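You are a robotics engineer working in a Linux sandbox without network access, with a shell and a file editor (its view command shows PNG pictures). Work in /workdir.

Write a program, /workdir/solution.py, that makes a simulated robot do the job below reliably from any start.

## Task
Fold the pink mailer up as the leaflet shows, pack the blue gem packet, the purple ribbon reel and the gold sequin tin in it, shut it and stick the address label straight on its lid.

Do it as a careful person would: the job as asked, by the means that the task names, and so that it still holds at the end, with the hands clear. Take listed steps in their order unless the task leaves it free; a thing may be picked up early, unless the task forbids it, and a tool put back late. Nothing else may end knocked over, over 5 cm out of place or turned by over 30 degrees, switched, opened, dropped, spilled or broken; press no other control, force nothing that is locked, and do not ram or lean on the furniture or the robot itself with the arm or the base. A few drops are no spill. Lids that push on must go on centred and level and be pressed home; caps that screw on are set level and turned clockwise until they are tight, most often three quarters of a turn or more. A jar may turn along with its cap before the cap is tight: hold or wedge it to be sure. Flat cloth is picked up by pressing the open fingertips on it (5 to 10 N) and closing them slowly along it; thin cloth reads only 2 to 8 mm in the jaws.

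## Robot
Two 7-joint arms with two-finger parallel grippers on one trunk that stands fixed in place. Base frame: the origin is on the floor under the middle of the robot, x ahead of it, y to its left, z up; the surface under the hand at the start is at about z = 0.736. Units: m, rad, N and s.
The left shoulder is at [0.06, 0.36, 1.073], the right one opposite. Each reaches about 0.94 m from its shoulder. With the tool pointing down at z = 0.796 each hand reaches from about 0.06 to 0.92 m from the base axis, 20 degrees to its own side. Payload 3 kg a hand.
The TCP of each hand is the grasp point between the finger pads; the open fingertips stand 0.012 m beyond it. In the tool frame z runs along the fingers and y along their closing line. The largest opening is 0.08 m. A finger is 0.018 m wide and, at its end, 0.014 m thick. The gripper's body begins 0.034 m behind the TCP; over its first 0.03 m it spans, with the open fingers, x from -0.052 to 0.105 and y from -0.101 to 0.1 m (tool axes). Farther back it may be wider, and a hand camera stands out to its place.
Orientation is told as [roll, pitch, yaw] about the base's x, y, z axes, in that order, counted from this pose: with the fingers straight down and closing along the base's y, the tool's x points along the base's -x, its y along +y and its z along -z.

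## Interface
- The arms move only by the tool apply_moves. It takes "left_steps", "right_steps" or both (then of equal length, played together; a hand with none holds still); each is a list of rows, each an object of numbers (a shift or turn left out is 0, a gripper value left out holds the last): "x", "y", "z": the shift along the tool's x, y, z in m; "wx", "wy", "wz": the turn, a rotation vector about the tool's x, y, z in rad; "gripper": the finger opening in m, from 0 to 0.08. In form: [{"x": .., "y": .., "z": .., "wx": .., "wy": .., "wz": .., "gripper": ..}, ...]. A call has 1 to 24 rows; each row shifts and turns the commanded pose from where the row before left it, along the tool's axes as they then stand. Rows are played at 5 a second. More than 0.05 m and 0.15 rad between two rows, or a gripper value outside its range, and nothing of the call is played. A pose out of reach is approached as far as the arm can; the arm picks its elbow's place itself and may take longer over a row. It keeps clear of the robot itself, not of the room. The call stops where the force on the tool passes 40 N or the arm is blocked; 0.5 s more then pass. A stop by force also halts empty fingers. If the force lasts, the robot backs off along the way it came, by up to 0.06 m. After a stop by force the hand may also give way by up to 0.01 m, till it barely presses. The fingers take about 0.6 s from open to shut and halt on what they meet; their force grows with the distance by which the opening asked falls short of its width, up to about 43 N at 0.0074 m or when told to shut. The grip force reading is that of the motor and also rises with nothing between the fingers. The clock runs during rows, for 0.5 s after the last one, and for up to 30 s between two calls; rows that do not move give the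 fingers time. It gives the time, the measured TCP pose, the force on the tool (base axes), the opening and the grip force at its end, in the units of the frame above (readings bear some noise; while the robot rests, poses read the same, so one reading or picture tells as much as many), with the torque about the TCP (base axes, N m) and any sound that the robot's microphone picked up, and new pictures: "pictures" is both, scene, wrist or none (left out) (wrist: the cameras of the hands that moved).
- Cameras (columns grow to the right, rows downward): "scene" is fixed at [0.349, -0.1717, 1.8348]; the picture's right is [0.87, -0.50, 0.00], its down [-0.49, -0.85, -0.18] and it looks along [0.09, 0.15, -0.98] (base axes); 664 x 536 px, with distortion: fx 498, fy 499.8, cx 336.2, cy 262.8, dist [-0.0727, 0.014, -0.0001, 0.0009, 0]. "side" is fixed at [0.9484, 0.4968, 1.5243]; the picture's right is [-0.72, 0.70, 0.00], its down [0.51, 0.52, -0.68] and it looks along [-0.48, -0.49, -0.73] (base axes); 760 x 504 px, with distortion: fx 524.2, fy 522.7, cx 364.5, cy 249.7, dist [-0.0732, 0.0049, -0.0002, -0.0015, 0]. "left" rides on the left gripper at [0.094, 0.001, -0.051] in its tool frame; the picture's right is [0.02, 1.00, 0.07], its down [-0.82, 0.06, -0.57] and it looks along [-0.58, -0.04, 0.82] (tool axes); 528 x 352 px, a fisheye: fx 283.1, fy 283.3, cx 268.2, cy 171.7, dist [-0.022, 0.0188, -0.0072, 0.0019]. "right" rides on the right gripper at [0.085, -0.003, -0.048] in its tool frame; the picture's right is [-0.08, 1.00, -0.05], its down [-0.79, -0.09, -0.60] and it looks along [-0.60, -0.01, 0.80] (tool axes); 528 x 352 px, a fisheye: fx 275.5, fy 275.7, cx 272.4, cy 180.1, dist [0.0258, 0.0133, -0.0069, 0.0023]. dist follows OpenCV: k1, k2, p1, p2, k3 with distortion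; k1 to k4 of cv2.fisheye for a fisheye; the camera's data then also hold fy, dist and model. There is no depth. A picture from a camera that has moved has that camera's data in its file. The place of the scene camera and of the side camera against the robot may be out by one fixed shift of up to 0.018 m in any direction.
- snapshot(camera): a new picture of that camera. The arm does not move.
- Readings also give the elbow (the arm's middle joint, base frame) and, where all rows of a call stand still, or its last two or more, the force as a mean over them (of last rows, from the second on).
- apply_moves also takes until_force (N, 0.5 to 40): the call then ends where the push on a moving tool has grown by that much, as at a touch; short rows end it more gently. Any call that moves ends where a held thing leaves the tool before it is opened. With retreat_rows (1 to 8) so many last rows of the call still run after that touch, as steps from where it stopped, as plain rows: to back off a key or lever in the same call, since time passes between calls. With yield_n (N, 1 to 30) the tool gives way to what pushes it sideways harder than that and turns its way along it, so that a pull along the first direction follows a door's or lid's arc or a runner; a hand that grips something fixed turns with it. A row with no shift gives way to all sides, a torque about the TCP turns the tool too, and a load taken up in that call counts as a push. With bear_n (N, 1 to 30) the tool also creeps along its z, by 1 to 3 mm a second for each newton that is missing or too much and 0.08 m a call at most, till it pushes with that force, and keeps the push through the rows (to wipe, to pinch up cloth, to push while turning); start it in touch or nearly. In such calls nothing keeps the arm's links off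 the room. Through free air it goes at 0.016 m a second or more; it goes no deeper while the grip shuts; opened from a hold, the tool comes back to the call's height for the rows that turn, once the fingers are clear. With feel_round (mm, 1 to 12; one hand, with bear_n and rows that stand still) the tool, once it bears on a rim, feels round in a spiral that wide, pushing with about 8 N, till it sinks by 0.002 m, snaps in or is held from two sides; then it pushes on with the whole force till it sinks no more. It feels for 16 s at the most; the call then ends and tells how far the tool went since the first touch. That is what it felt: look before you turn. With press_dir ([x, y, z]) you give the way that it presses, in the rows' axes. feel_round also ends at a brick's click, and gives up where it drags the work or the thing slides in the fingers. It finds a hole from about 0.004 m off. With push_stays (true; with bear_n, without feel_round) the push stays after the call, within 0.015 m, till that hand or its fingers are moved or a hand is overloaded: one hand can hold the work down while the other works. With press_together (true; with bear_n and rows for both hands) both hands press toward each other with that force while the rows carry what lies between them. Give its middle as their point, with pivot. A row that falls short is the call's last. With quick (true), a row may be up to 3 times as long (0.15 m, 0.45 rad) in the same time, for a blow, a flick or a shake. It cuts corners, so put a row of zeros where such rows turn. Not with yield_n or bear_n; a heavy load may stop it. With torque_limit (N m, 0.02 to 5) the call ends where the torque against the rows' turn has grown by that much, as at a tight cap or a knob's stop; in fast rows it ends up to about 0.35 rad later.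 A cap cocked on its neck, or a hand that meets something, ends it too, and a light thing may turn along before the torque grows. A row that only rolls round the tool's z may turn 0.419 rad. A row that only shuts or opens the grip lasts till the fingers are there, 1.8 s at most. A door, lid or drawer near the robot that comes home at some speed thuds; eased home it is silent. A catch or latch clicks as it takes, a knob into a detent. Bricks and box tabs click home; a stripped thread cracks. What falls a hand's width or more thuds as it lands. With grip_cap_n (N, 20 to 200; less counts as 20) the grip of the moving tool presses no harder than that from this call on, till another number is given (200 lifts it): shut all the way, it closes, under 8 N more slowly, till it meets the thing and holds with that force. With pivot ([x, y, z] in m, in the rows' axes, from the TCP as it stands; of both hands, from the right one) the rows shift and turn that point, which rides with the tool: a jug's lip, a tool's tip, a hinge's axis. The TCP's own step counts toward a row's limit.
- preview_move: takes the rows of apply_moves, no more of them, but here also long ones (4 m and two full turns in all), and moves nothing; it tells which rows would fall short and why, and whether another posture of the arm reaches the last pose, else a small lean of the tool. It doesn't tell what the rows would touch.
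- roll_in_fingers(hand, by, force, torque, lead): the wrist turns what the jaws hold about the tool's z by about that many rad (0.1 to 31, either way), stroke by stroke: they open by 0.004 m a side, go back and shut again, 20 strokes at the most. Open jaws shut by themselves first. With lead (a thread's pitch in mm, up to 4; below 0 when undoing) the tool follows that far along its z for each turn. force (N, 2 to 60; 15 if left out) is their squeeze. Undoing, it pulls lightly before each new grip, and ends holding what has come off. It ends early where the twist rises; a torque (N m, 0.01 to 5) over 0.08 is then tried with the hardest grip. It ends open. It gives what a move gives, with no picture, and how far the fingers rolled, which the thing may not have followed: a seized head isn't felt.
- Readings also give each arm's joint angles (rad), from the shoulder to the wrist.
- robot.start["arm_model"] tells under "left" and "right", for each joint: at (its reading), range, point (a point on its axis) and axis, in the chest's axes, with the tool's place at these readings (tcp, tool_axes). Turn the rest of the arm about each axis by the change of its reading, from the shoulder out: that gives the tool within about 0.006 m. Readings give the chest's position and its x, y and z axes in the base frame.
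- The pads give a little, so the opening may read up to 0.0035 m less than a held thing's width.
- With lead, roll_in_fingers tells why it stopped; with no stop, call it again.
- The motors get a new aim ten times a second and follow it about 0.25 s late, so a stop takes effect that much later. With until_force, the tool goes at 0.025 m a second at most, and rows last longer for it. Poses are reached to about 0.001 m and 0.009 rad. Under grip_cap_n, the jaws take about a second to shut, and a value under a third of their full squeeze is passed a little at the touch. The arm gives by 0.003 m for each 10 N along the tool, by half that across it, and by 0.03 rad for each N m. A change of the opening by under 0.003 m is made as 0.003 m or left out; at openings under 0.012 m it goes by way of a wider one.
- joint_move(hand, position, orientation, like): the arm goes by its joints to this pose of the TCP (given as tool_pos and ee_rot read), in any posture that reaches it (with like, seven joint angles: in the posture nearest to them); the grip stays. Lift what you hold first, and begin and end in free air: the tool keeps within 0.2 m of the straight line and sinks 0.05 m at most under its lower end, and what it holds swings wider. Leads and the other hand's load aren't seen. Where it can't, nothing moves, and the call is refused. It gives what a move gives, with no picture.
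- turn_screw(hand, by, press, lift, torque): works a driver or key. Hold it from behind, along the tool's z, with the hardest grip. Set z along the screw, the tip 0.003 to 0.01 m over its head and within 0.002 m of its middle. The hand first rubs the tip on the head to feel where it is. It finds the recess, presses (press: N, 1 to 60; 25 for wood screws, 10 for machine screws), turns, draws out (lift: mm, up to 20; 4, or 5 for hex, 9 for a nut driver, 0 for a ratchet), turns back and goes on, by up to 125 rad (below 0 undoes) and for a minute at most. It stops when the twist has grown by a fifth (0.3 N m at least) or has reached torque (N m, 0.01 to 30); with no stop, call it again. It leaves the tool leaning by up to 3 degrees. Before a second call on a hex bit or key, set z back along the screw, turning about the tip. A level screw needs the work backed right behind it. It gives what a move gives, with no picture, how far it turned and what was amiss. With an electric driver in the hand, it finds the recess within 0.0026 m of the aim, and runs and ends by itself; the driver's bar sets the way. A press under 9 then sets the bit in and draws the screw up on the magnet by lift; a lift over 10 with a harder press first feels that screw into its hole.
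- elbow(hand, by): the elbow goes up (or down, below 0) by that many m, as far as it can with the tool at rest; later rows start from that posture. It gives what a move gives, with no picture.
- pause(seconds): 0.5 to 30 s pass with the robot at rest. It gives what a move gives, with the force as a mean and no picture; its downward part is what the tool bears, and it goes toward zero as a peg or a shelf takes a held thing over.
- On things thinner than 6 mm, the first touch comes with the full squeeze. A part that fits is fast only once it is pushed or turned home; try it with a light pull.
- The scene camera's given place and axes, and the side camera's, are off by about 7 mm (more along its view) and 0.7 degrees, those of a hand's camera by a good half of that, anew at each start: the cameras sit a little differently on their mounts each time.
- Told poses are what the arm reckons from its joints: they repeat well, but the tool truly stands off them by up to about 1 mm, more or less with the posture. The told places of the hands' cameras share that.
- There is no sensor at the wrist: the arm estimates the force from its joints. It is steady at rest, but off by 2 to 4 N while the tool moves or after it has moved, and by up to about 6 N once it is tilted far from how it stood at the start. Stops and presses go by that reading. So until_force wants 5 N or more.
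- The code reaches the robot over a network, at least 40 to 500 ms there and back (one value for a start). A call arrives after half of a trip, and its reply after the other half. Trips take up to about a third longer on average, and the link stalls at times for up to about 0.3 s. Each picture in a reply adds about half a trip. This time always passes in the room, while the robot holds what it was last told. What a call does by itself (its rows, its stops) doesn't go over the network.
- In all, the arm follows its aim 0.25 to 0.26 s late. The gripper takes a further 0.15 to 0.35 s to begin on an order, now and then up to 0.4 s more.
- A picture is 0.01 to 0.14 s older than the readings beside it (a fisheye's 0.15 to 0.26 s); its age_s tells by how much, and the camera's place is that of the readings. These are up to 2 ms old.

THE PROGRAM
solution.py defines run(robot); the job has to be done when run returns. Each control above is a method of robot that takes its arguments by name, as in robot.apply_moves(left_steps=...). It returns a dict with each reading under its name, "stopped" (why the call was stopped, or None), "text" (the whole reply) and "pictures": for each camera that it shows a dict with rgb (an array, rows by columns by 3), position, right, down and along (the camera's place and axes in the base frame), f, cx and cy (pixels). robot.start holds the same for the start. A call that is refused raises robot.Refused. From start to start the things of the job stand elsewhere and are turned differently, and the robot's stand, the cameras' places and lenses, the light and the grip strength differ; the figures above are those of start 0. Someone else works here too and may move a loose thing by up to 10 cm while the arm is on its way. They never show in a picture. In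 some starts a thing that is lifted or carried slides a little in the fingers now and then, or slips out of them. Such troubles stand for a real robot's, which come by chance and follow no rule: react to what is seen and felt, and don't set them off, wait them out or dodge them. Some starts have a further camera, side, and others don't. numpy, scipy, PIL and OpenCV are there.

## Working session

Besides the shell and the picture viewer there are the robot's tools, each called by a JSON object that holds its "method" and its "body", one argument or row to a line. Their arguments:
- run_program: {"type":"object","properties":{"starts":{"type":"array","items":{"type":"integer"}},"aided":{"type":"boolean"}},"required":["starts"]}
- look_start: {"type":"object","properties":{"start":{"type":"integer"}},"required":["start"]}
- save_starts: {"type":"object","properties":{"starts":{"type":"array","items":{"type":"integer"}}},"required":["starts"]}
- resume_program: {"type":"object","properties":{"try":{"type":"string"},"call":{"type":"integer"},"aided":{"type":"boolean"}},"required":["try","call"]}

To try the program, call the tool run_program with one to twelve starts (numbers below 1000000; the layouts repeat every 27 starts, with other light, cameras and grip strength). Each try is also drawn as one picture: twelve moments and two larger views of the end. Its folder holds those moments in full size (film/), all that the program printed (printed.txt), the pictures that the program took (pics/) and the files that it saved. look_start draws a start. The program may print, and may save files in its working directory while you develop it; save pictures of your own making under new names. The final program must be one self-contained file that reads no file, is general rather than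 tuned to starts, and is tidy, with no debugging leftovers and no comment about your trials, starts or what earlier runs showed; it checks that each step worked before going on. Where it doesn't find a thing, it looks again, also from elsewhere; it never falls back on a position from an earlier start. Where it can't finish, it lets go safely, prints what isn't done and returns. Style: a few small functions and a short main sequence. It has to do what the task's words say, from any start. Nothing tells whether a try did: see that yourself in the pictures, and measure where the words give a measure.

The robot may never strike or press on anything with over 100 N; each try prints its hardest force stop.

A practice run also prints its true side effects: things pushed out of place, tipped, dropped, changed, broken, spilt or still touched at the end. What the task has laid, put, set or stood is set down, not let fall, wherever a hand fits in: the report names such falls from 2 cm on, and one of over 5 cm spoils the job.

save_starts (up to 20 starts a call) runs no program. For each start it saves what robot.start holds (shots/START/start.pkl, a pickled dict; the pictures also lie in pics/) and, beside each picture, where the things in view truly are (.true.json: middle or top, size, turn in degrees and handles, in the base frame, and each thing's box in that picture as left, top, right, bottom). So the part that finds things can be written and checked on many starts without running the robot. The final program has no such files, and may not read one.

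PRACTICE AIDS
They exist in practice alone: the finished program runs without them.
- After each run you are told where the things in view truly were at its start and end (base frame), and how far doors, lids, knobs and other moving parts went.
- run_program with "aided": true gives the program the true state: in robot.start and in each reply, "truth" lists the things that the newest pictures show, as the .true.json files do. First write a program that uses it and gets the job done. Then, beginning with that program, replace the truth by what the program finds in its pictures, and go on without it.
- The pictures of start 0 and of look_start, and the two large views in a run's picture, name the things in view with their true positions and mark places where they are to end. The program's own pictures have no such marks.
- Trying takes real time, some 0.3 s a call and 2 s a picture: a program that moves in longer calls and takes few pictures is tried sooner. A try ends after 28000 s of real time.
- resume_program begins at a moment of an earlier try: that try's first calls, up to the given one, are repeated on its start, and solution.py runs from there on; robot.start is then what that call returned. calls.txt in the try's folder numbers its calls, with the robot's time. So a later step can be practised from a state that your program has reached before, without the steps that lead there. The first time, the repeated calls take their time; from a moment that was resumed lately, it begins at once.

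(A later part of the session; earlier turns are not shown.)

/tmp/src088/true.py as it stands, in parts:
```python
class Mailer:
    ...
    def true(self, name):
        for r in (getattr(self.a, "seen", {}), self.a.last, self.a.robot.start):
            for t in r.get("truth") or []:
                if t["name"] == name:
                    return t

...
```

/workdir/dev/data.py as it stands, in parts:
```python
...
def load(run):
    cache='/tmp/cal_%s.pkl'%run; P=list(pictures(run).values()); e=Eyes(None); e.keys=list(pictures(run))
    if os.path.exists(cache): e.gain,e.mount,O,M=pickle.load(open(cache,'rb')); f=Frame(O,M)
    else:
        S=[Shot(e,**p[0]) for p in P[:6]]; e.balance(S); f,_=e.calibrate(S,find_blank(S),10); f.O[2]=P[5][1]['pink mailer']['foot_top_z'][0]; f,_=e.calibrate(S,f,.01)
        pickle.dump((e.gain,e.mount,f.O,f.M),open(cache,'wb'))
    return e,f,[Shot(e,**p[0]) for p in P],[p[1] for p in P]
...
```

View /workdir/v/a.png

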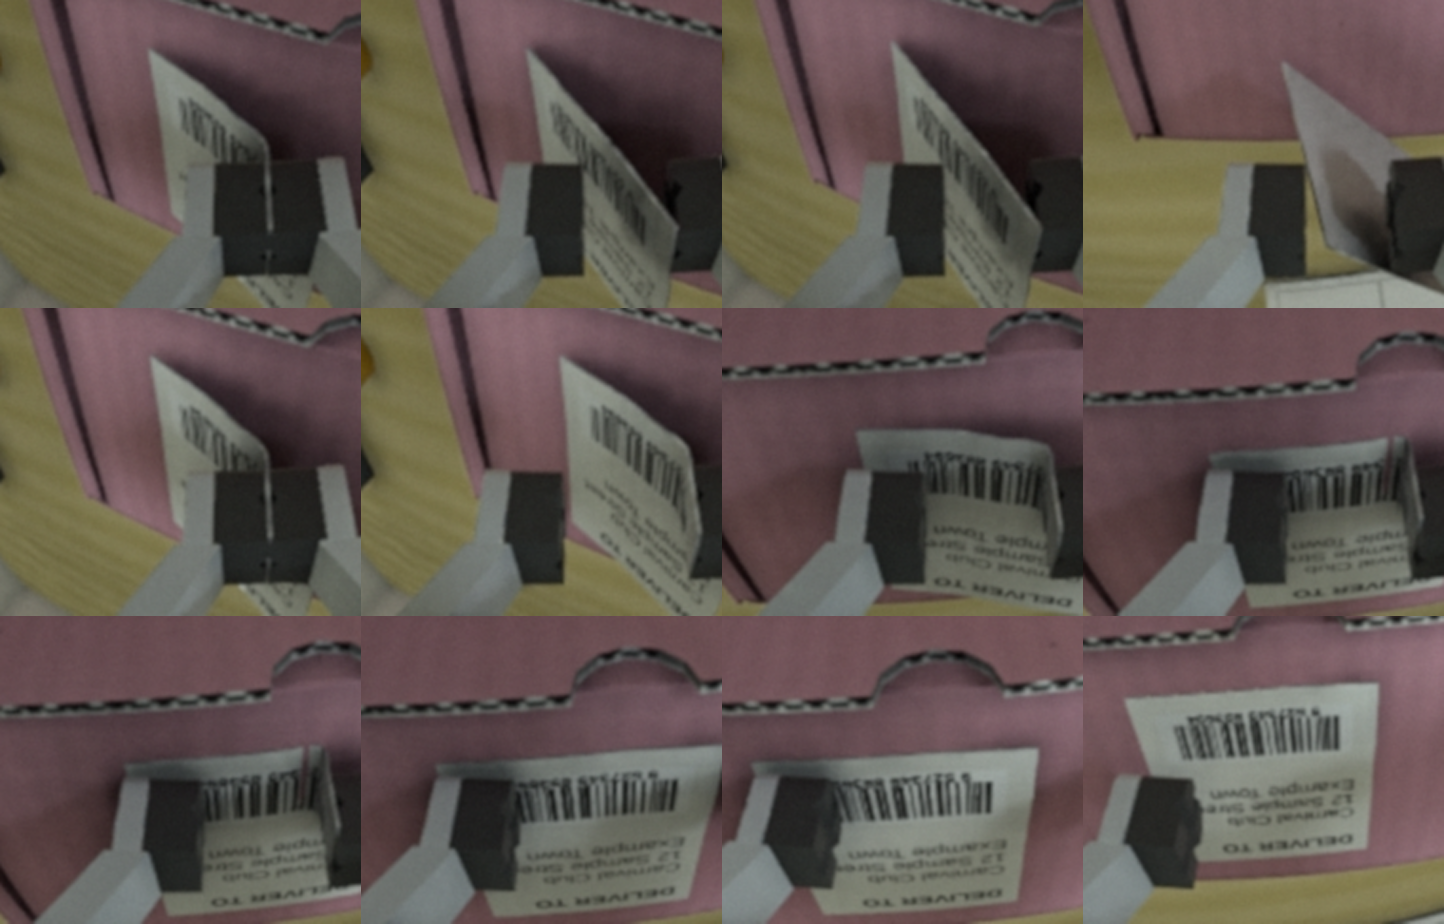

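```bash
cd /workdir && python3 - <<'E'
import json,glob,numpy as np
for run in sorted(glob.glob('runs/08[5-8]_start*')):
    try: L=[json.loads(l) for l in open(run+'/log.txt')]
    except Exception: continue
    for i,(n,kw,r) in enumerate(L):
        s=r.get('stopped') or ''
        if 'left' in s and 'tool' in s and 'limit' not in s:
            h='left' if 'left_steps' in kw else 'right'
            j=i-1
            while h+'_gripper_width' not in L[j][2]: j-=1
            p=L[j][2]
            print(run[5:],i,h,'|',s[:70],'| w %.1f->%.1f f %.1f->%.1f z %.0f rows %d'%(p[h+'_gripper_width']*1e3,r[h+'_gripper_width']*1e3,p[h+'_gripper_force'],r[h+'_gripper_force'],1e3*(r[h+'_tool_pos'][2]-p[h+'_tool_pos'][2]),len(kw[h+'_steps'])),r.get('heard'))
E
```

```text
085_start0 17 left | stopped in row 8 (left hand): the force on the tool changed by as much | w 0.0->0.0 f 33.5->32.9 z -7 rows 14 None
085_start0 58 left | stopped in row 8 (left hand): the force on the tool changed by as much | w 0.0->0.0 f 32.8->34.0 z -7 rows 14 None
085_start0 74 left | stopped in row 7 (left hand): the force on the tool changed by as much | w 70.0->70.0 f 0.1->0.0 z -6 rows 14 None
085_start0 100 left | stopped in row 7 (left hand): the force on the tool changed by as much | w 0.0->0.0 f 33.4->33.6 z -6 rows 14 None
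085_start0 135 left | stopped in row 8 (left hand): the force on the tool changed by as much | w 0.0->0.0 f 33.0->33.1 z -6 rows 14 None
085_start0 163 left | stopped in row 6 (left hand): the force on the tool changed by as much | w 65.6->65.6 f 0.0->0.0 z -6 rows 14 None
085_start0 187 left | stopped in row 8 (left hand): the force on the tool changed by as much | w 79.6->79.6 f 0.1->0.0 z -6 rows 14 None
085_start0 229 right | stopped in row 8 (right hand): the held thing left the tool; the comma | w 52.4->42.0 f 1.4->2.2 z -1 rows 8 None
085_start0 241 left | stopped in row 1 (right hand): the held thing left the tool; the comma | w 80.0->79.6 f 1.8->0.0 z 22 rows 1 None
085_start0 277 left | stopped in row 6 (left hand): the force on the tool changed by as much | w 0.0->0.0 f 33.2->33.4 z -6 rows 14 None
085_start0 313 left | stopped in row 2 (left hand): the held thing left the tool; the comman | w 48.8->42.0 f 17.9->0.5 z -3 rows 2 None
085_start0 318 left | stopped in row 8 (left hand): the held thing left the tool; the comman | w 24.8->16.8 f 2.8->2.2 z 1 rows 8 None
085_start0 353 left | stopped in row 6 (left hand): the force on the tool changed by as much | w 80.0->80.0 f 0.0->0.1 z -6 rows 14 None
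085_start0 405 left | stopped in row 17 (left hand): the force on the tool changed by as muc | w 54.8->54.8 f 20.8->20.6 z -22 rows 17 None
085_start0 465 left | stopped in row 7 (left hand): the force on the tool changed by as much | w 79.6->79.6 f 0.1->0.1 z -7 rows 14 None
085_start0 499 right | stopped in row 6 (right hand): the held thing left the tool; the comma | w 47.2->44.0 f 14.5->0.1 z -9 rows 6 None
085_start10 17 left | stopped in row 8 (left hand): the force on the tool changed by as much | w 0.0->0.0 f 30.2->30.4 z -7 rows 14 None
085_start10 44 left | stopped in row 17 (left hand): the force on the tool changed by as muc | w 45.2->45.2 f 17.9->18.1 z -22 rows 17 None
085_start10 65 left | stopped in row 17 (left hand): the force on the tool changed by as muc | w 49.6->49.6 f 19.0->19.0 z -22 rows 17 None
085_start10 79 left | stopped in row 7 (left hand): the force on the tool changed by as much | w 0.0->0.0 f 29.1->29.3 z -6 rows 14 None
085_start10 98 left | stopped in row 8 (left hand): the force on the tool changed by as much | w 0.0->0.0 f 30.7->30.7 z -7 rows 14 None
085_start10 116 left | stopped in row 7 (left hand): the force on the tool changed by as much | w 69.8->69.8 f 0.0->0.1 z -6 rows 14 None
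085_start10 132 left | stopped in row 6 (left hand): the force on the tool changed by as much | w 69.8->69.8 f 0.1->0.1 z -5 rows 14 None
085_start10 159 left | stopped in row 7 (left hand): the force on the tool changed by as much | w 0.0->0.0 f 19.0->19.6 z -6 rows 14 None
085_start10 193 left | stopped in row 7 (left hand): the force on the tool changed by as much | w 0.0->0.0 f 30.2->30.6 z -6 rows 14 None
085_start10 219 left | stopped in row 6 (left hand): the force on the tool changed by as much | w 65.6->65.6 f 0.0->0.1 z -6 rows 14 None
085_start10 243 left | stopped in row 7 (left hand): the force on the tool changed by as much | w 79.6->79.8 f 0.0->0.0 z -5 rows 14 None
085_start10 281 right | stopped in row 5 (right hand): the held thing left the tool; the comma | w 52.2->41.2 f 1.4->1.1 z -1 rows 8 None
085_start10 286 right | stopped in row 2 (right hand): the held thing left the tool; the comma | w 31.4->24.4 f 1.7->0.7 z 1 rows 8 None
085_start10 294 left | stopped in row 1 (right hand): the held thing left the tool; the comma | w 80.0->79.6 f 1.0->0.2 z 21 rows 1 None
085_start10 329 left | stopped in row 7 (left hand): the force on the tool changed by as much | w 0.0->0.0 f 30.7->30.0 z -5 rows 14 None
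085_start10 364 left | stopped in row 8 (left hand): the held thing left the tool; the comman | w 47.0->31.6 f 16.3->1.3 z 0 rows 8 None
085_start10 373 left | stopped in row 1 (left hand): the held thing left the tool; the comman | w 11.6->21.2 f 6.1->0.3 z -0 rows 7 None
085_start10 403 left | stopped in row 7 (left hand): the force on the tool changed by as much | w 79.6->79.6 f 0.0->0.1 z -5 rows 14 None
085_start10 513 left | stopped in row 7 (left hand): the force on the tool changed by as much | w 79.6->79.6 f 0.0->0.0 z -6 rows 14 None
085_start11 17 left | stopped in row 8 (left hand): the force on the tool changed by as much | w 0.0->0.0 f 29.4->29.5 z -6 rows 14 None
085_start11 46 left | stopped in row 17 (left hand): the force on the tool changed by as muc | w 45.6->45.6 f 17.8->17.1 z -22 rows 17 None
085_start11 67 left | stopped in row 17 (left hand): the force on the tool changed by as muc | w 48.1->48.3 f 18.6->18.8 z -22 rows 17 None
085_start11 81 left | stopped in row 8 (left hand): the force on the tool changed by as much | w 0.0->0.0 f 26.8->26.9 z -7 rows 14 None
085_start11 100 left | stopped in row 6 (left hand): the force on the tool changed by as much | w 69.5->69.5 f 0.0->0.0 z -6 rows 14 None
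085_start11 126 left | stopped in row 7 (left hand): the force on the tool changed by as much | w 0.0->0.0 f 29.7->29.4 z -7 rows 14 None
085_start11 161 left | stopped in row 7 (left hand): the force on the tool changed by as much | w 0.0->0.0 f 29.3->29.2 z -7 rows 14 None
085_start11 188 left | stopped in row 7 (left hand): the force on the tool changed by as much | w 65.6->65.6 f 0.0->0.1 z -7 rows 14 None
085_start11 213 left | stopped in row 8 (left hand): the force on the tool changed by as much | w 79.7->79.7 f 0.0->0.6 z -7 rows 14 None
085_start11 254 right | stopped in row 1 (right hand): the held thing left the tool; the comma | w 47.4->41.1 f 16.1->0.9 z -1 rows 2 None
085_start11 256 right | stopped in row 3 (right hand): the held thing left the tool; the comma | w 32.5->32.0 f 3.1->0.6 z 1 rows 3 None
085_start11 257 right | stopped in row 7 (right hand): the held thing left the tool; the comma | w 32.0->18.9 f 0.6->16.3 z 0 rows 8 None
085_start11 262 right | stopped in row 4 (right hand): the held thing left the tool; the comma | w 17.3->15.8 f 5.0->15.1 z 0 rows 8 None
085_start11 265 right | stopped in row 4 (right hand): the held thing left the tool; the comma | w 11.7->11.1 f 6.4->1.6 z -1 rows 7 None
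085_start11 302 left | stopped in row 7 (left hand): the force on the tool changed by as much | w 0.0->0.0 f 29.3->29.8 z -6 rows 14 None
085_start11 336 left | stopped in row 2 (left hand): the held thing left the tool; the comman | w 48.3->40.5 f 18.0->0.7 z -3 rows 2 None
085_start11 340 left | stopped in row 2 (left hand): the held thing left the tool; the comman | w 24.7->17.9 f 3.8->12.6 z -0 rows 2 None
085_start11 345 left | stopped in row 1 (left hand): the held thing left the tool; the comman | w 11.6->21.1 f 6.4->0.7 z -0 rows 7 None
085_start11 385 left | stopped in row 5 (left hand): the force on the tool changed by as much | w 80.1->80.1 f 0.1->0.0 z -5 rows 14 None
085_start11 462 left | stopped in row 14 (left hand): the force on the tool changed by as muc | w 48.3->48.3 f 18.6->18.3 z -18 rows 17 None
085_start11 494 left | stopped in row 7 (left hand): the force on the tool changed by as much | w 80.1->80.1 f 0.0->0.1 z -8 rows 14 None
085_start2 18 left | stopped in row 8 (left hand): the force on the tool changed by as much | w 0.0->0.0 f 26.4->26.5 z -6 rows 14 None
085_start2 49 left | stopped in row 17 (left hand): the force on the tool changed by as muc | w 39.6->39.6 f 17.4->17.5 z -23 rows 17 None
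085_start2 71 left | stopped in row 17 (left hand): the force on the tool changed by as muc | w 49.9->49.9 f 18.6->18.8 z -24 rows 17 None
085_start2 85 left | stopped in row 7 (left hand): the force on the tool changed by as much | w 0.0->0.0 f 29.2->29.4 z -6 rows 14 None
085_start2 107 left | stopped in row 8 (left hand): the force on the tool changed by as much | w 0.0->0.0 f 28.2->27.5 z -7 rows 14 None
085_start2 125 left | stopped in row 6 (left hand): the force on the tool changed by as much | w 69.9->69.9 f 0.0->0.0 z -6 rows 14 None
085_start2 152 left | stopped in row 7 (left hand): the force on the tool changed by as much | w 0.0->0.0 f 27.2->26.8 z -6 rows 14 None
085_start2 188 left | stopped in row 8 (left hand): the force on the tool changed by as much | w 0.0->0.0 f 29.3->29.3 z -7 rows 14 None
085_start2 216 left | stopped in row 7 (left hand): the force on the tool changed by as much | w 66.0->66.0 f 0.0->0.1 z -6 rows 14 None
085_start2 240 left | stopped in row 9 (left hand): the force on the tool changed by as much | w 80.0->80.0 f 0.2->0.0 z -7 rows 14 None
085_start2 273 right | stopped in row 6 (right hand): the held thing left the tool; the comma | w 46.0->31.5 f 17.8->2.6 z 0 rows 8 None
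085_start2 339 left | stopped in row 8 (left hand): the force on the tool changed by as much | w 0.0->0.0 f 29.7->29.2 z -6 rows 14 None
085_start2 373 left | stopped in row 2 (left hand): the held thing left the tool; the comman | w 47.6->40.9 f 16.9->0.4 z -2 rows 2 None
085_start2 384 left | stopped in row 7 (left hand): the held thing left the tool; the comman | w 11.7->14.5 f 4.6->0.5 z 0 rows 7 None
085_start2 403 left | stopped in row 6 (left hand): the force on the tool changed by as much | w 80.0->80.0 f 0.1->0.1 z -5 rows 14 None
085_start2 428 left | stopped in row 17 (left hand): the force on the tool changed by as muc | w 39.6->39.6 f 16.9->17.5 z -23 rows 17 None
085_start2 481 left | stopped in row 14 (left hand): the force on the tool changed by as muc | w 49.9->49.9 f 18.1->18.3 z -17 rows 17 None
085_start2 513 left | stopped in row 8 (left hand): the force on the tool changed by as much | w 79.8->80.0 f 0.0->0.0 z -7 rows 14 None
085_start2 545 right | stopped in row 3 (right hand): the held thing left the tool; the comma | w 46.0->44.2 f 7.3->0.0 z -7 rows 6 None
085_start50 16 left | stopped in row 8 (left hand): the force on the tool changed by as much | w 0.0->0.0 f 28.8->29.3 z -6 rows 14 None
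085_start50 44 left | stopped in row 17 (left hand): the force on the tool changed by as muc | w 46.2->46.2 f 17.3->17.0 z -23 rows 17 None
085_start50 65 left | stopped in row 17 (left hand): the force on the tool changed by as muc | w 42.1->42.1 f 18.8->18.7 z -22 rows 17 None
085_start50 78 left | stopped in row 7 (left hand): the force on the tool changed by as much | w 0.0->0.0 f 30.2->28.8 z -7 rows 14 None
085_start50 95 left | stopped in row 7 (left hand): the force on the tool changed by as much | w 69.9->69.9 f 0.0->0.0 z -6 rows 14 None
085_start50 123 left | stopped in row 8 (left hand): the force on the tool changed by as much | w 0.0->0.0 f 29.5->29.6 z -7 rows 14 None
085_start50 158 left | stopped in row 9 (left hand): the force on the tool changed by as much | w 0.0->0.0 f 30.1->29.2 z -6 rows 14 None
085_start50 185 left | stopped in row 7 (left hand): the force on the tool changed by as much | w 65.6->65.6 f 0.0->0.1 z -6 rows 14 None
085_start50 209 left | stopped in row 8 (left hand): the force on the tool changed by as much | w 79.7->79.7 f 0.1->0.1 z -6 rows 14 None
085_start50 247 right | stopped in row 4 (right hand): the held thing left the tool; the comma | w 32.1->24.0 f 1.8->2.0 z -0 rows 8 None
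085_start50 250 right | stopped in row 8 (right hand): the held thing left the tool; the comma | w 24.3->17.3 f 2.8->1.1 z 0 rows 8 None
085_start50 256 left | stopped in row 1 (right hand): the held thing left the tool; the comma | w 79.9->79.7 f 1.6->0.1 z 22 rows 1 None
085_start50 260 right | stopped in row 1 (right hand): the held thing left the tool; the comma | w 10.5->9.2 f 1.3->15.2 z 0 rows 7 None
085_start50 291 left | stopped in row 8 (left hand): the force on the tool changed by as much | w 0.0->0.0 f 29.8->29.4 z -6 rows 14 None
085_start50 326 left | stopped in row 1 (left hand): the held thing left the tool; the comman | w 41.3->41.3 f 1.1->1.5 z 0 rows 2 None
085_start50 328 left | stopped in row 3 (left hand): the held thing left the tool; the comman | w 33.2->32.1 f 4.1->0.8 z -1 rows 3 None
085_start50 330 left | stopped in row 2 (left hand): the held thing left the tool; the comman | w 24.3->23.8 f 5.7->4.2 z -0 rows 2 None
085_start50 332 left | stopped in row 3 (left hand): the held thing left the tool; the comman | w 18.1->11.1 f 9.4->25.3 z 0 rows 3 None
085_start50 355 left | stopped in row 7 (left hand): the force on the tool changed by as much | w 79.9->79.9 f 0.1->0.0 z -5 rows 14 None
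085_start50 382 left | stopped in row 17 (left hand): the force on the tool changed by as muc | w 42.1->42.1 f 18.3->18.6 z -23 rows 17 None
085_start50 434 left | stopped in row 16 (left hand): the force on the tool changed by as muc | w 46.2->46.2 f 17.1->17.1 z -20 rows 17 None
085_start50 466 left | stopped in row 8 (left hand): the force on the tool changed by as much | w 79.9->79.9 f 0.1->0.0 z -7 rows 14 None
085_start50 498 right | stopped in row 4 (right hand): the held thing left the tool; the comma | w 46.7->44.0 f 10.4->0.0 z -6 rows 6 None
086_start30 17 left | stopped in row 9 (left hand): the force on the tool changed by as much | w 0.0->0.0 f 33.1->33.0 z -7 rows 14 None
086_start30 44 left | stopped in row 17 (left hand): the force on the tool changed by as muc | w 51.5->51.5 f 20.7->21.7 z -22 rows 17 None
086_start30 65 left | stopped in row 17 (left hand): the force on the tool changed by as muc | w 40.7->40.7 f 20.3->20.0 z -22 rows 17 None
086_start30 78 left | stopped in row 7 (left hand): the force on the tool changed by as much | w 0.0->0.0 f 33.4->33.5 z -7 rows 14 None
086_start30 95 left | stopped in row 7 (left hand): the force on the tool changed by as much | w 69.7->69.7 f 0.0->0.1 z -6 rows 14 None
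086_start30 122 left | stopped in row 8 (left hand): the force on the tool changed by as much | w 0.0->0.0 f 32.6->31.8 z -6 rows 14 None
086_start30 156 left | stopped in row 8 (left hand): the force on the tool changed by as much | w 0.0->0.0 f 33.0->33.3 z -7 rows 14 None
086_start30 182 left | stopped in row 7 (left hand): the force on the tool changed by as much | w 65.7->65.5 f 0.1->0.0 z -7 rows 14 None
086_start30 207 left | stopped in row 8 (left hand): the force on the tool changed by as much | w 79.7->79.7 f 0.1->0.2 z -6 rows 14 None
086_start30 255 left | stopped in row 1 (right hand): the held thing left the tool; the comma | w 79.9->79.7 f 1.3->0.0 z 23 rows 1 None
086_start30 329 left | stopped in row 8 (left hand): the force on the tool changed by as much | w 0.0->0.0 f 33.6->32.3 z -6 rows 14 None
< truncated lines 110-220 >
... much | w 0.0->0.0 f 16.2->16.3 z -7 rows 14 None
088_start32 112 left | stopped in row 8 (left hand): the force on the tool changed by as much | w 69.8->69.8 f 0.3->0.0 z -7 rows 14 None
088_start32 141 left | stopped in row 6 (left hand): the force on the tool changed by as much | w 0.0->0.0 f 16.6->16.4 z -6 rows 14 None
088_start32 176 left | stopped in row 8 (left hand): the force on the tool changed by as much | w 0.0->0.0 f 15.2->15.4 z -6 rows 14 None
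088_start32 202 left | stopped in row 7 (left hand): the force on the tool changed by as much | w 65.8->65.8 f 0.2->0.0 z -6 rows 14 None
088_start32 227 left | stopped in row 8 (left hand): the force on the tool changed by as much | w 79.8->79.8 f 0.0->0.1 z -6 rows 14 None
088_start32 308 left | stopped in row 8 (left hand): the force on the tool changed by as much | w 0.0->0.0 f 14.7->14.2 z -6 rows 14 None
088_start32 341 left | stopped in row 2 (left hand): the held thing left the tool; the comman | w 32.4->30.8 f 3.9->0.6 z -1 rows 2 None
088_start32 375 left | stopped in row 6 (left hand): the force on the tool changed by as much | w 79.6->79.6 f 0.1->0.0 z -4 rows 14 None
088_start32 427 left | stopped in row 17 (left hand): the force on the tool changed by as muc | w 47.2->47.2 f 20.6->20.7 z -22 rows 17 None
088_start32 451 right | stopped in row 5 (right hand): the held thing left the tool; the comma | w 48.4->0.0 f 20.3->14.2 z 78 rows 24 None
088_start32 475 right | stopped in row 5 (right hand): the held thing left the tool; the comma | w 48.4->0.0 f 20.9->0.0 z 78 rows 24 None
088_start32 499 right | stopped in row 18 (right hand): the held thing left the tool; the comm | w 48.4->0.0 f 21.0->11.9 z 92 rows 24 thud
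088_start44 16 left | stopped in row 8 (left hand): the force on the tool changed by as much | w 0.0->0.0 f 21.9->21.7 z -7 rows 14 None
088_start44 43 left | stopped in row 11 (left hand): the force on the tool changed by as muc | w 42.6->42.6 f 15.0->16.3 z -11 rows 17 None
088_start44 95 left | stopped in row 17 (left hand): the force on the tool changed by as muc | w 48.1->48.1 f 15.6->16.0 z -22 rows 17 None
088_start44 108 left | stopped in row 7 (left hand): the force on the tool changed by as much | w 0.0->0.0 f 21.9->21.9 z -6 rows 14 None
088_start44 121 left | stopped in row 6 (left hand): the force on the tool changed by as much | w 69.9->69.9 f 0.1->0.0 z -5 rows 14 None
088_start44 148 left | stopped in row 8 (left hand): the force on the tool changed by as much | w 0.0->0.0 f 22.3->22.3 z -6 rows 14 None
088_start44 182 left | stopped in row 7 (left hand): the force on the tool changed by as much | w 0.0->0.0 f 21.9->21.2 z -6 rows 14 None
088_start44 208 left | stopped in row 7 (left hand): the force on the tool changed by as much | w 65.9->65.9 f 0.1->0.1 z -6 rows 14 None
088_start44 233 left | stopped in row 8 (left hand): the force on the tool changed by as much | w 80.0->80.0 f 0.1->0.1 z -6 rows 14 None
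088_start44 273 right | stopped in row 1 (right hand): the held thing left the tool; the comma | w 17.8->12.8 f 5.8->21.6 z -0 rows 1 None
088_start44 337 left | stopped in row 7 (left hand): the force on the tool changed by as much | w 0.0->0.0 f 17.0->16.6 z -6 rows 14 None
088_start44 369 left | stopped in row 3 (left hand): the held thing left the tool; the comman | w 52.5->48.9 f 2.7->0.8 z -2 rows 20 None
088_start44 374 left | stopped in row 1 (left hand): the held thing left the tool; the comman | w 18.1->14.3 f 7.5->26.5 z 0 rows 1 None
088_start44 378 right | stopped in row 1 (left hand): the held thing left the tool; the comman | w 80.0->80.0 f 0.1->0.0 z 18 rows 1 None
088_start44 404 left | stopped in row 5 (left hand): the force on the tool changed by as much | w 80.0->80.0 f 0.1->0.1 z -4 rows 14 None
088_start44 457 left | stopped in row 16 (left hand): the force on the tool changed by as muc | w 47.9->47.9 f 17.1->17.2 z -21 rows 17 None
088_start44 516 left | stopped in row 7 (left hand): the force on the tool changed by as much | w 79.8->79.8 f 0.0->0.2 z -7 rows 14 None
088_start44 547 right | stopped in row 13 (right hand): the held thing left the tool; the comm | w 44.5->44.3 f 2.4->2.0 z -24 rows 13 None
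088_start49 18 left | stopped in row 7 (left hand): the force on the tool changed by as much | w 0.0->0.0 f 20.4->20.5 z -5 rows 14 None
088_start49 47 left | stopped in row 17 (left hand): the force on the tool changed by as muc | w 48.8->48.8 f 18.9->18.8 z -22 rows 17 None
088_start49 68 left | stopped in row 17 (left hand): the force on the tool changed by as muc | w 42.9->42.9 f 17.3->16.8 z -22 rows 17 None
088_start49 82 left | stopped in row 7 (left hand): the force on the tool changed by as much | w 0.0->0.0 f 22.0->22.9 z -6 rows 14 None
088_start49 105 left | stopped in row 8 (left hand): the force on the tool changed by as much | w 0.0->0.0 f 20.1->20.0 z -7 rows 14 None
088_start49 123 left | stopped in row 6 (left hand): the force on the tool changed by as much | w 70.0->70.0 f 0.1->0.2 z -6 rows 14 None
088_start49 154 left | stopped in row 8 (left hand): the force on the tool changed by as much | w 0.0->0.0 f 22.8->22.6 z -6 rows 14 None
088_start49 189 left | stopped in row 7 (left hand): the force on the tool changed by as much | w 0.0->0.0 f 22.8->22.6 z -6 rows 14 None
088_start49 217 left | stopped in row 7 (left hand): the force on the tool changed by as much | w 66.0->66.0 f 0.1->0.0 z -6 rows 14 None
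088_start49 241 left | stopped in row 8 (left hand): the force on the tool changed by as much | w 79.9->79.9 f 0.1->0.2 z -5 rows 14 None
088_start49 284 left | stopped in row 1 (right hand): the held thing left the tool; the comma | w 79.9->79.9 f 0.4->0.0 z 22 rows 1 None
088_start49 316 left | stopped in row 7 (left hand): the force on the tool changed by as much | w 0.0->0.0 f 22.6->22.9 z -6 rows 14 None
088_start49 348 left | stopped in row 20 (left hand): the held thing left the tool; the comma | w 52.8->30.7 f 2.7->1.5 z -16 rows 20 None
088_start49 365 left | stopped in row 4 (left hand): the held thing left the tool; the comman | w 10.6->12.5 f 10.4->0.1 z -0 rows 7 None
088_start49 383 left | stopped in row 6 (left hand): the force on the tool changed by as much | w 79.5->79.5 f 0.1->0.0 z -5 rows 14 None
088_start49 438 left | stopped in row 17 (left hand): the force on the tool changed by as muc | w 48.8->48.8 f 17.0->17.1 z -21 rows 17 None
088_start49 465 left | stopped in row 14 (left hand): the force on the tool changed by as muc | w 42.6->42.6 f 19.1->19.3 z -18 rows 17 None
088_start49 499 left | stopped in row 8 (left hand): the force on the tool changed by as much | w 79.9->79.9 f 0.0->0.1 z -7 rows 14 None
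088_start49 530 right | stopped in row 13 (right hand): the held thing left the tool; the comm | w 44.6->44.6 f 3.1->3.0 z -24 rows 13 None
088_start53 16 left | stopped in row 8 (left hand): the force on the tool changed by as much | w 0.0->0.0 f 24.0->24.1 z -7 rows 14 None
088_start53 64 left | stopped in row 16 (left hand): the force on the tool changed by as muc | w 47.5->47.5 f 17.8->18.8 z -19 rows 17 None
088_start53 78 left | stopped in row 7 (left hand): the force on the tool changed by as much | w 0.0->0.0 f 24.2->24.4 z -7 rows 14 None
088_start53 94 left | stopped in row 7 (left hand): the force on the tool changed by as much | w 69.9->69.9 f 0.1->0.1 z -5 rows 14 None
088_start53 120 left | stopped in row 8 (left hand): the force on the tool changed by as much | w 0.0->0.0 f 23.7->24.2 z -5 rows 14 None
088_start53 155 left | stopped in row 7 (left hand): the force on the tool changed by as much | w 0.0->0.0 f 24.3->24.0 z -5 rows 14 None
088_start53 181 left | stopped in row 6 (left hand): the force on the tool changed by as much | w 65.9->65.9 f 0.1->0.0 z -6 rows 14 None
088_start53 206 left | stopped in row 7 (left hand): the force on the tool changed by as much | w 80.0->80.0 f 0.1->0.0 z -5 rows 14 None
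088_start53 256 right | stopped in row 1 (right hand): the held thing left the tool; the comma | w 17.9->26.8 f 5.3->0.9 z 0 rows 1 None
088_start53 319 left | stopped in row 7 (left hand): the force on the tool changed by as much | w 0.0->0.0 f 24.4->23.9 z -6 rows 14 None
088_start53 351 left | stopped in row 11 (left hand): the held thing left the tool; the comma | w 52.4->40.9 f 1.0->2.0 z -8 rows 20 None
088_start53 375 left | stopped in row 8 (left hand): the held thing left the tool; the comman | w 9.1->9.3 f 31.2->2.6 z -0 rows 8 None
088_start53 397 left | stopped in row 7 (left hand): the force on the tool changed by as much | w 79.8->79.8 f 0.1->0.1 z -5 rows 14 None
088_start53 420 left | stopped in row 24 (left hand): the held thing left the tool; the comma | w 43.5->38.2 f 17.3->0.0 z 89 rows 24 thud
088_start62 16 left | stopped in row 8 (left hand): the force on the tool changed by as much | w 0.0->0.0 f 24.2->24.3 z -6 rows 14 None
088_start62 43 left | stopped in row 17 (left hand): the force on the tool changed by as muc | w 51.0->51.0 f 17.6->17.9 z -23 rows 17 None
088_start62 77 left | stopped in row 7 (left hand): the force on the tool changed by as much | w 0.0->0.0 f 24.0->24.4 z -7 rows 14 None
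088_start62 94 left | stopped in row 7 (left hand): the force on the tool changed by as much | w 69.9->69.9 f 0.0->0.0 z -6 rows 14 None
088_start62 120 left | stopped in row 8 (left hand): the force on the tool changed by as much | w 0.0->0.0 f 24.4->24.5 z -6 rows 14 None
088_start62 154 left | stopped in row 7 (left hand): the force on the tool changed by as much | w 0.0->0.0 f 23.9->24.3 z -6 rows 14 None
088_start62 180 left | stopped in row 7 (left hand): the force on the tool changed by as much | w 66.1->66.1 f 0.1->0.0 z -7 rows 14 None
088_start62 205 left | stopped in row 8 (left hand): the force on the tool changed by as much | w 80.0->80.0 f 0.1->0.0 z -6 rows 14 None
088_start62 245 right | stopped in row 7 (right hand): the held thing left the tool; the comma | w 11.9->8.7 f 5.3->31.1 z -3 rows 7 None
088_start62 277 left | stopped in row 6 (left hand): the force on the tool changed by as much | w 0.0->0.0 f 24.0->24.1 z -6 rows 14 None
088_start62 309 left | stopped in row 20 (left hand): the held thing left the tool; the comma | w 52.5->31.0 f 1.3->1.8 z -15 rows 20 None
088_start62 314 left | stopped in row 1 (left hand): the held thing left the tool; the comman | w 18.0->16.8 f 7.0->0.9 z -1 rows 1 None
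088_start62 370 left | stopped in row 6 (left hand): the force on the tool changed by as much | w 80.0->80.0 f 0.0->0.0 z -5 rows 14 None
088_start62 421 left | stopped in row 16 (left hand): the force on the tool changed by as muc | w 51.3->51.3 f 17.9->18.0 z -20 rows 17 None
088_start62 480 left | stopped in row 9 (left hand): the force on the tool changed by as much | w 80.0->80.0 f 0.0->0.1 z -7 rows 14 None
088_start62 513 right | stopped in row 3 (right hand): the held thing left the tool; the comma | w 47.0->44.1 f 9.5->0.2 z -8 rows 6 None
088_start70 17 left | stopped in row 9 (left hand): the force on the tool changed by as much | w 0.0->0.0 f 21.3->20.8 z -9 rows 14 None
088_start70 49 left | stopped in row 17 (left hand): the force on the tool changed by as muc | w 43.9->43.9 f 17.2->17.5 z -22 rows 17 None
088_start70 70 left | stopped in row 17 (left hand): the force on the tool changed by as muc | w 45.4->45.4 f 16.9->15.6 z -21 rows 17 None
088_start70 84 left | stopped in row 7 (left hand): the force on the tool changed by as much | w 0.0->0.0 f 21.2->21.0 z -7 rows 14 None
088_start70 101 left | stopped in row 6 (left hand): the force on the tool changed by as much | w 69.9->69.9 f 0.1->0.2 z -6 rows 14 None
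088_start70 128 left | stopped in row 7 (left hand): the force on the tool changed by as much | w 0.0->0.0 f 20.8->20.4 z -6 rows 14 None
088_start70 162 left | stopped in row 8 (left hand): the force on the tool changed by as much | w 0.0->0.0 f 17.0->17.2 z -6 rows 14 None
088_start70 190 left | stopped in row 7 (left hand): the force on the tool changed by as much | w 65.9->65.9 f 0.1->0.0 z -6 rows 14 None
088_start70 214 left | stopped in row 9 (left hand): the force on the tool changed by as much | w 80.0->80.0 f 0.0->0.0 z -8 rows 14 None
088_start70 288 left | stopped in row 7 (left hand): the force on the tool changed by as much | w 0.0->0.0 f 20.8->20.7 z -7 rows 14 None
088_start70 331 right | stopped in row 1 (left hand): the held thing left the tool; the comman | w 80.0->79.6 f 1.0->0.0 z 19 rows 1 None
088_start70 356 left | stopped in row 7 (left hand): the force on the tool changed by as much | w 80.0->80.0 f 0.0->0.1 z -6 rows 14 None
088_start70 433 left | stopped in row 15 (left hand): the force on the tool changed by as muc | w 45.6->45.6 f 16.1->16.1 z -19 rows 17 None
088_start70 466 left | stopped in row 8 (left hand): the force on the tool changed by as much | w 79.6->79.6 f 0.1->0.0 z -8 rows 14 None
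088_start70 497 right | stopped in row 13 (right hand): the held thing left the tool; the comm | w 44.5->44.5 f 2.9->2.6 z -23 rows 13 None
088_start79 15 left | stopped in row 8 (left hand): the force on the tool changed by as much | w 0.0->0.0 f 13.2->13.4 z -6 rows 14 None
088_start79 42 left | stopped in row 17 (left hand): the force on the tool changed by as muc | w 41.3->41.3 f 19.1->18.7 z -21 rows 17 None
088_start79 56 left | stopped in row 7 (left hand): the force on the tool changed by as much | w 0.0->0.0 f 14.4->14.5 z -7 rows 14 None
088_start79 75 left | stopped in row 7 (left hand): the force on the tool changed by as much | w 70.0->69.9 f 0.0->0.0 z -6 rows 14 None
088_start79 104 left | stopped in row 8 (left hand): the force on the tool changed by as much | w 0.0->0.0 f 16.0->16.5 z -5 rows 14 None
088_start79 138 left | stopped in row 8 (left hand): the force on the tool changed by as much | w 0.0->0.0 f 16.3->16.8 z -6 rows 14 None
088_start79 165 left | stopped in row 7 (left hand): the force on the tool changed by as much | w 65.8->65.7 f 0.1->0.0 z -6 rows 14 None
088_start79 190 left | stopped in row 7 (left hand): the force on the tool changed by as much | w 79.8->79.7 f 0.1->0.0 z -5 rows 14 None
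088_start79 267 left | stopped in row 7 (left hand): the force on the tool changed by as much | w 0.0->0.0 f 16.6->16.2 z -6 rows 14 None
088_start79 306 left | stopped in row 6 (left hand): the held thing left the tool; the comman | w 13.0->9.0 f 7.2->21.2 z -4 rows 6 None
088_start79 343 left | stopped in row 6 (left hand): the force on the tool changed by as much | w 79.9->79.9 f 0.0->0.0 z -5 rows 14 None
088_start79 410 left | stopped in row 17 (left hand): the force on the tool changed by as muc | w 49.3->49.3 f 21.1->21.0 z -23 rows 17 None
088_start79 469 left | stopped in row 8 (left hand): the force on the tool changed by as much | w 79.9->79.9 f 0.0->0.1 z -8 rows 14 None
088_start79 500 right | stopped in row 13 (right hand): the held thing left the tool; the comm | w 45.4->45.2 f 2.7->2.6 z -22 rows 13 None
```

```bash
cd /workdir && cat > dev/gr.py <<'E'
# grips: item position in tool frame when gripped, and what the next call says
import sys,json,glob,numpy as np
from scipy.spatial.transform import Rotation as Rot
for run in sorted(r for p in sys.argv[1:] for r in glob.glob('/workdir/runs/%s*'%p)):
    L=[json.loads(l) for l in open(run+'/log.txt')]; T={}; out=[]
    for i,(n,kw,r) in enumerate(L[:-1]):
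        T.update({t['name']:t for t in r.get('truth') or []})
        if kw.get('grip_cap_n',200)<100:
            h='left' if 'left_steps' in kw else 'right'
            if kw[h+'_steps'][0].get('gripper')!=0 or r[h+'_gripper_width']<.03: continue
            R=Rot.from_euler('xyz',r[h+'_ee_rot']).as_matrix()@np.diag([-1,1,-1]); p=np.array(r[h+'_tool_pos'])
            nm=min(("blue gem packet", "purple ribbon reel", "gold sequin tin"),key=lambda k:np.linalg.norm(T[k]['centre']-p)); t=T[nm]
            s=[(L[j][2].get('stopped') or '') for j in (i+1,i+2)]
            out.append('%d %s%s(%.0f,%.0f) top-tip %.0f w%.0f/%.0f f%.0f %s'%(i,h[0],nm[-4:],*(R.T@(t['centre']-p)*1e3)[:2],1e3*(t['foot_top_z'][1]-(p+.012*R[:,2])[2]),r[h+'_gripper_width']*1e3,min(t['size'][:2])*1e3,r[h+'_gripper_force'],' '.join('SLIP'+x[14:17] for x in s if 'held' in x)))
    print(run[14:],' | '.join(out))
E
python3 dev/gr.py 088
```

```text
088_start31 42 lreel(0,1) top-tip 12 w48/48 f20  | 364 lcket(-5,0) top-tip 13 w43/44 f19  | 390 lreel(1,-1) top-tip 12 w47/48 f20  | 416 r tin(-2,-0) top-tip 9 w47/49 f19 
088_start32 41 lcket(-4,-0) top-tip 12 w43/44 f20 SLIP 5  | 61 lcket(-3,-0) top-tip 12 w43/44 f20  | 82 lreel(2,-1) top-tip 12 w48/48 f21  | 398 lcket(-4,-0) top-tip 12 w43/44 f21  | 424 lreel(2,-0) top-tip 12 w47/48 f20  | 450 r tin(1,0) top-tip 12 w48/50 f20 SLIP 5  | 474 r tin(2,-0) top-tip 12 w48/50 f21 SLIP 5  | 498 r tin(1,-1) top-tip 13 w48/50 f21 SLIP 18
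088_start44 41 lcket(-4,-0) top-tip 12 w43/44 f17  | 72 r tin(-1,-0) top-tip 10 w46/48 f18  | 93 lreel(1,1) top-tip 11 w48/49 f19  | 426 lcket(-3,0) top-tip 13 w43/44 f16  | 454 lreel(1,1) top-tip 11 w48/49 f16  | 480 r tin(-0,0) top-tip 11 w46/48 f16 
088_start49 45 lreel(1,-0) top-tip 11 w49/50 f19  | 66 l tin(2,-0) top-tip 13 w43/44 f17  | 408 rcket(-4,0) top-tip 13 w42/43 f16  | 435 lreel(2,-0) top-tip 11 w49/50 f17  | 462 l tin(3,-1) top-tip 13 w43/44 f19 
088_start53 41 lcket(-3,1) top-tip 12 w44/45 f17  | 62 lreel(3,-0) top-tip 11 w48/49 f19  | 419 lcket(-3,-0) top-tip 11 w44/45 f17 SLIP 24
088_start62 41 lreel(1,1) top-tip 13 w51/52 f18  | 62 lcket(-4,0) top-tip 13 w41/42 f18  | 392 lcket(-4,-0) top-tip 14 w41/42 f18  | 418 lreel(2,0) top-tip 12 w51/52 f18  | 444 r tin(1,-0) top-tip 12 w47/49 f18 
088_start70 47 lcket(-9,-0) top-tip 10 w44/45 f18  | 68 l tin(-3,-0) top-tip 10 w45/47 f16  | 378 lcket(-10,-0) top-tip 11 w44/45 f18  | 404 rreel(-3,0) top-tip 10 w50/51 f19  | 430 l tin(-3,0) top-tip 11 w46/47 f16 
088_start79 40 lcket(-5,0) top-tip 12 w41/43 f20  | 365 lcket(-5,0) top-tip 12 w41/43 f19  | 407 lreel(1,0) top-tip 12 w49/51 f21  | 433 r tin(-0,0) top-tip 10 w48/49 f21 
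```

```bash
cd /workdir && cat dev/mock.py src/stub.py; python3 - <<'E'
import json,glob
s=[]
for f in glob.glob('shots/*/pics/*scene.true.json'):
    d=json.load(open(f)); d=d if isinstance(d,list) else d.get('things',d)
    s+=[tuple(round(x*1000) for x in t['size']) for t in d if t['name']=='blue gem packet']
print(sorted(set(s)))
E
```

```text
"""usage: mock.py start [x y yaw]: dry run of solution.py; prints per call clearance problems."""
import sys,importlib.util,copy
sys.path.insert(0,'/workdir/dev')
from tools import *
from arm import *
class Mock:
    class Refused(Exception): pass
    def __init__(s,i,pose=None,verbose=False):
        s.start=start(i); T=truth(i); s.v=verbose
        if pose: T['pink mailer']['centre'][:2]=pose[:2]; T['pink mailer']['yaw']=pose[2]
        for j in range(27):
            for k,t in truth(j).items():
                if 'now' in t: T.setdefault(k,t)
        s.truth=s.start['truth']=sorted(T.values(),key=lambda t:t['name']!='pink mailer'); s.z=T['pink mailer']['foot_top_z'][0]
        s.Q={h:np.array(s.start[h+'_joint angles']) for h in HANDS}; s.G={h:.08 for h in HANDS}; s.t=0; s.n=0
        s.P={h:(np.array(s.start[h+'_tool_pos']),Rot.from_euler('xyz',s.start[h+'_ee_rot']).as_matrix()@DOWN) for h in HANDS}
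        s.tag='';s.rec={}
    def reply(s,stopped=None):
        r=dict(stopped=stopped,text='time: ',time=s.t,truth=s.truth,pictures=s.start['pictures']); s.n+=1
        for h in HANDS:
            r.update({h+'_tool_pos':s.P[h][0].tolist(),h+'_ee_rot':Rot.from_matrix(s.P[h][1]@DOWN.T).as_euler('xyz').tolist(),h+'_ft_force':[0,0,0],h+'_gripper_width':max(s.G[h],.002),h+'_joint angles':s.Q[h].tolist(),h+'_gripper_force':0})
        return r
    def note(s,err):
        d,pair,zmin,ymin,xmax=gap(s.Q,s.G); o=s.rec.setdefault(s.tag,[(9,),(9,),9,9,0,(0,)])
        s.rec[s.tag]=[min(o[0],(d,pair,s.n+1)),min(o[1],margin(s.Q)+(s.n+1,)),min(o[2],zmin-s.z),min(o[3],ymin),max(o[4],xmax-s.truth[0]['centre'][0]),max(o[5],(round(float(err),3),s.n+1))]
    def apply_moves(s,**kw):
        sim=simulate(s.Q,s.G,kw,dict(s.P))
        for k,(Q,G,err,P) in enumerate(sim):
            big=max(abs(Q[h]-s.Q[h]).max() for h in HANDS)>.03
            s.Q,s.G,s.P=Q,G,P; s.t+=.2
            if big or k==len(sim)-1: s.note(err)
            if 'until_force' in kw and abs((sim[-1][3][[h for h in HANDS if kw.get(h+'_steps')][0]][0]-sim[0][3][[h for h in HANDS if kw.get(h+'_steps')][0]][0])[2])<.002:
                if k==3: s.note(err); return s.reply('touch')
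            elif 'until_force' in kw:
                h=[h for h in HANDS if kw.get(h+'_steps')][0]
                if (fingerpts(G[h])[:,:3]@P[h][1].T+P[h][0])[:,2].min()<s.z+.001: s.note(err); return s.reply('touch')
        if os.environ.get('SHOW')==s.tag: print(s.n+1,*[(h[0],np.round(s.Q[h],2).tolist()) for h in HANDS if h+'_steps' in kw],'err %.0f'%(1000*max(x[2] for x in sim)))
        return s.reply()
    def joint_move(s,hand,position,orientation,like=None):
        s.P[hand]=np.array(position),Rot.from_euler('xyz',orientation).as_matrix()@DOWN
        s.Q[hand],e=ik(hand,like,*s.P[hand],it=60,like=np.array(like)); s.note(e); return s.reply()
    def preview_move(s,**kw):
        (k,rows),=kw.items(); h=k[:-6]; p,R=s.P[h]; out=[]
        for r in rows:
            d=R@[r[c] for c in 'xyz']; w=np.array([r['w'+c] for c in 'xyz']); n=int(max(np.linalg.norm(d)/.04,np.linalg.norm(w)/.14))+1
            for _ in range(n): out.append(dict(zip(('x','y','z','wx','wy','wz'),(*(R.T@d/n),*(w/n))))); R=R@Rot.from_rotvec(w/n).as_matrix()
        return dict(text='fall short' if max(x[2] for x in simulate(s.Q,s.G,{k:out},dict(s.P)))>.002 else '')
    def pause(s,seconds): s.t+=seconds; return s.reply()
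    def snapshot(s,camera): return s.reply()
    def report(s):
        if os.environ.get('BRIEF'):
            print(sys.argv[1:],[(k,round(float(v[3]),2)) for k,v in s.rec.items() if v[3]<-.505],*['%s:%s%s%s;'%(k,' gap%.0f%s'%(d[0]*1000,d[1]) if d[0]<.006 else '',' %.2f%s'%m[:2] if m[0]<.1 else '',' SHORT%.0f@%d'%(e[0]*1000,e[1]) if e[0]>.002 else '') for k,(d,m,z,y,x,e) in s.rec.items() if d[0]<.006 or m[0]<.1 or e[0]>.002]); return
        for k,(d,m,z,y,x,e) in s.rec.items():
            print('%-12s gap %4.0f %s@%d joint %s low %3.0f ymin %.2f leaflet %.2f%s'%(k,d[0]*1000,d[1],d[2],m,z*1000,y,x,' SHORT %s'%(e,) if e[0]>.002 else ''))
if __name__=='__main__':
    sp=importlib.util.spec_from_file_location('sol','/tmp/mocksol.py'); m=importlib.util.module_from_spec(sp); sp.loader.exec_module(m)
    r=Mock(int(sys.argv[1]),[float(v) for v in sys.argv[2:5]])
    m.print=lambda *a,**k: setattr(r,'tag',a[0][2:14]) if a and str(a[0]).startswith('# ') else (a and str(a[0]).startswith(('goal','>[','Not','drag','grip')) and print(a[0].replace(' 0.3 0.3',''),end=' '))
    try: m.run(r)
    finally: r.report()

# Truth stubs for the mock.
def survey(a, eyes):
    TRUE.update({t["name"]: t for t in a.robot.truth}); t = TRUE["pink mailer"]
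    f = Frame(t["centre"][:2] + [a.robot.z], turn(Z, t["yaw"]))
    eyes.view(TABLE.O, HIGH_VIEW); eyes.view(TABLE.O, WIDE_VIEW)
    middle = np.clip(f.P(0, 60, 0), (0.5, -0.1, 0), (0.56, 0.1, 1))
    eyes.view(middle, REAR_VIEW) + eyes.view(middle, FRONT_VIEW)
    for h in HANDS: feel_height(a, h, f)
    return [], f
Shot = lambda *x: None
search = lambda shots, state, *x: state
fit = lambda shots, state, *x: ((state[0], dict(state[1], back=88 if state[1]["back"] > 80 else state[1]["back"])), 1)
Mailer.locate = _locate
# edge x at y=0 and its yaw; leaflet x, y, yaw
LAY = {15: (.305, 7, .824, .108, 7), 10: (.43, 6, .956, .128, -4), 13: (.38, 0, .832, -.012, 3), 2: (.34, -4, .804, -.288, -19), 26: (.288, -4, .796, -.208, -8), 7: (.38, -2, .844, -.032, 16),
       8: (.39, 2, .888, -.204, -5), 9: (.383, 5, .904, -.084, 9), 16: (.268, -6, .756, -.168, 1), 23: (.393, 2, .888, -.028, -4), 25: (.444, -6, .896, -.24, -16), 6: (.404, -5, .928, -.044, -1)}
FOOT = [.79, .79, .76, .77, .8, .85, .92, .79, .89, .89, .96, .71, .85, .84, .86, .80, .75, .8, .76, .79, .76, .81, .77, .88, .77, .85, .8]
def find_borders(shots, z):
    import sys; i = int(sys.argv[1]); v = LAY.get(i, (FOOT[i] - .49, 0, FOOT[i] + .01, 0, 0))
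    return Frame((v[0], 0, z), turn(Z, v[1])), Frame((v[2], v[3], z), turn(Z, v[4]))
def _thing(name, shots, centre, half, pitch):
    t = TRUE[name]
    return Thing(np.array([*t["centre"][:2], centre[2]]) if pitch == 2 else centre, t["yaw"] if np.linalg.norm(centre[:2] - t["centre"][:2]) < .01 or pitch == 2 else 0, 2, "gem" not in name)
FINDERS = {k: partial(_thing, c + " " + k) for k, c in zip(FINDERS, ("blue", "purple", "gold"))}
find_label = lambda *x: Frame(TRUE["address label"]["centre"], turn(Z, TRUE["address label"]["yaw"]))
fit_label = lambda shots, l: (l, 1 if len(shots) == 2 or DONE else DONE.append(1) or 0)
DONE = []
_lock = lock
def lock(a, hand, s):
    rise(a, OTHER[hand], 30); return True
[(67, 41, 16), (68, 41, 16), (68, 42, 17), (69, 42, 17), (70, 43, 15), (70, 43, 16), (70, 43, 17), (71, 43, 15), (71, 43, 16), (72, 44, 16), (72, 44, 17), (73, 45, 15), (73, 45, 17), (74, 45, 15), (74, 45, 16), (74, 46, 16), (74, 46, 17), (75, 46, 15), (76, 47, 15), (77, 47, 15), (77, 47, 16), (77, 47, 17)]
```

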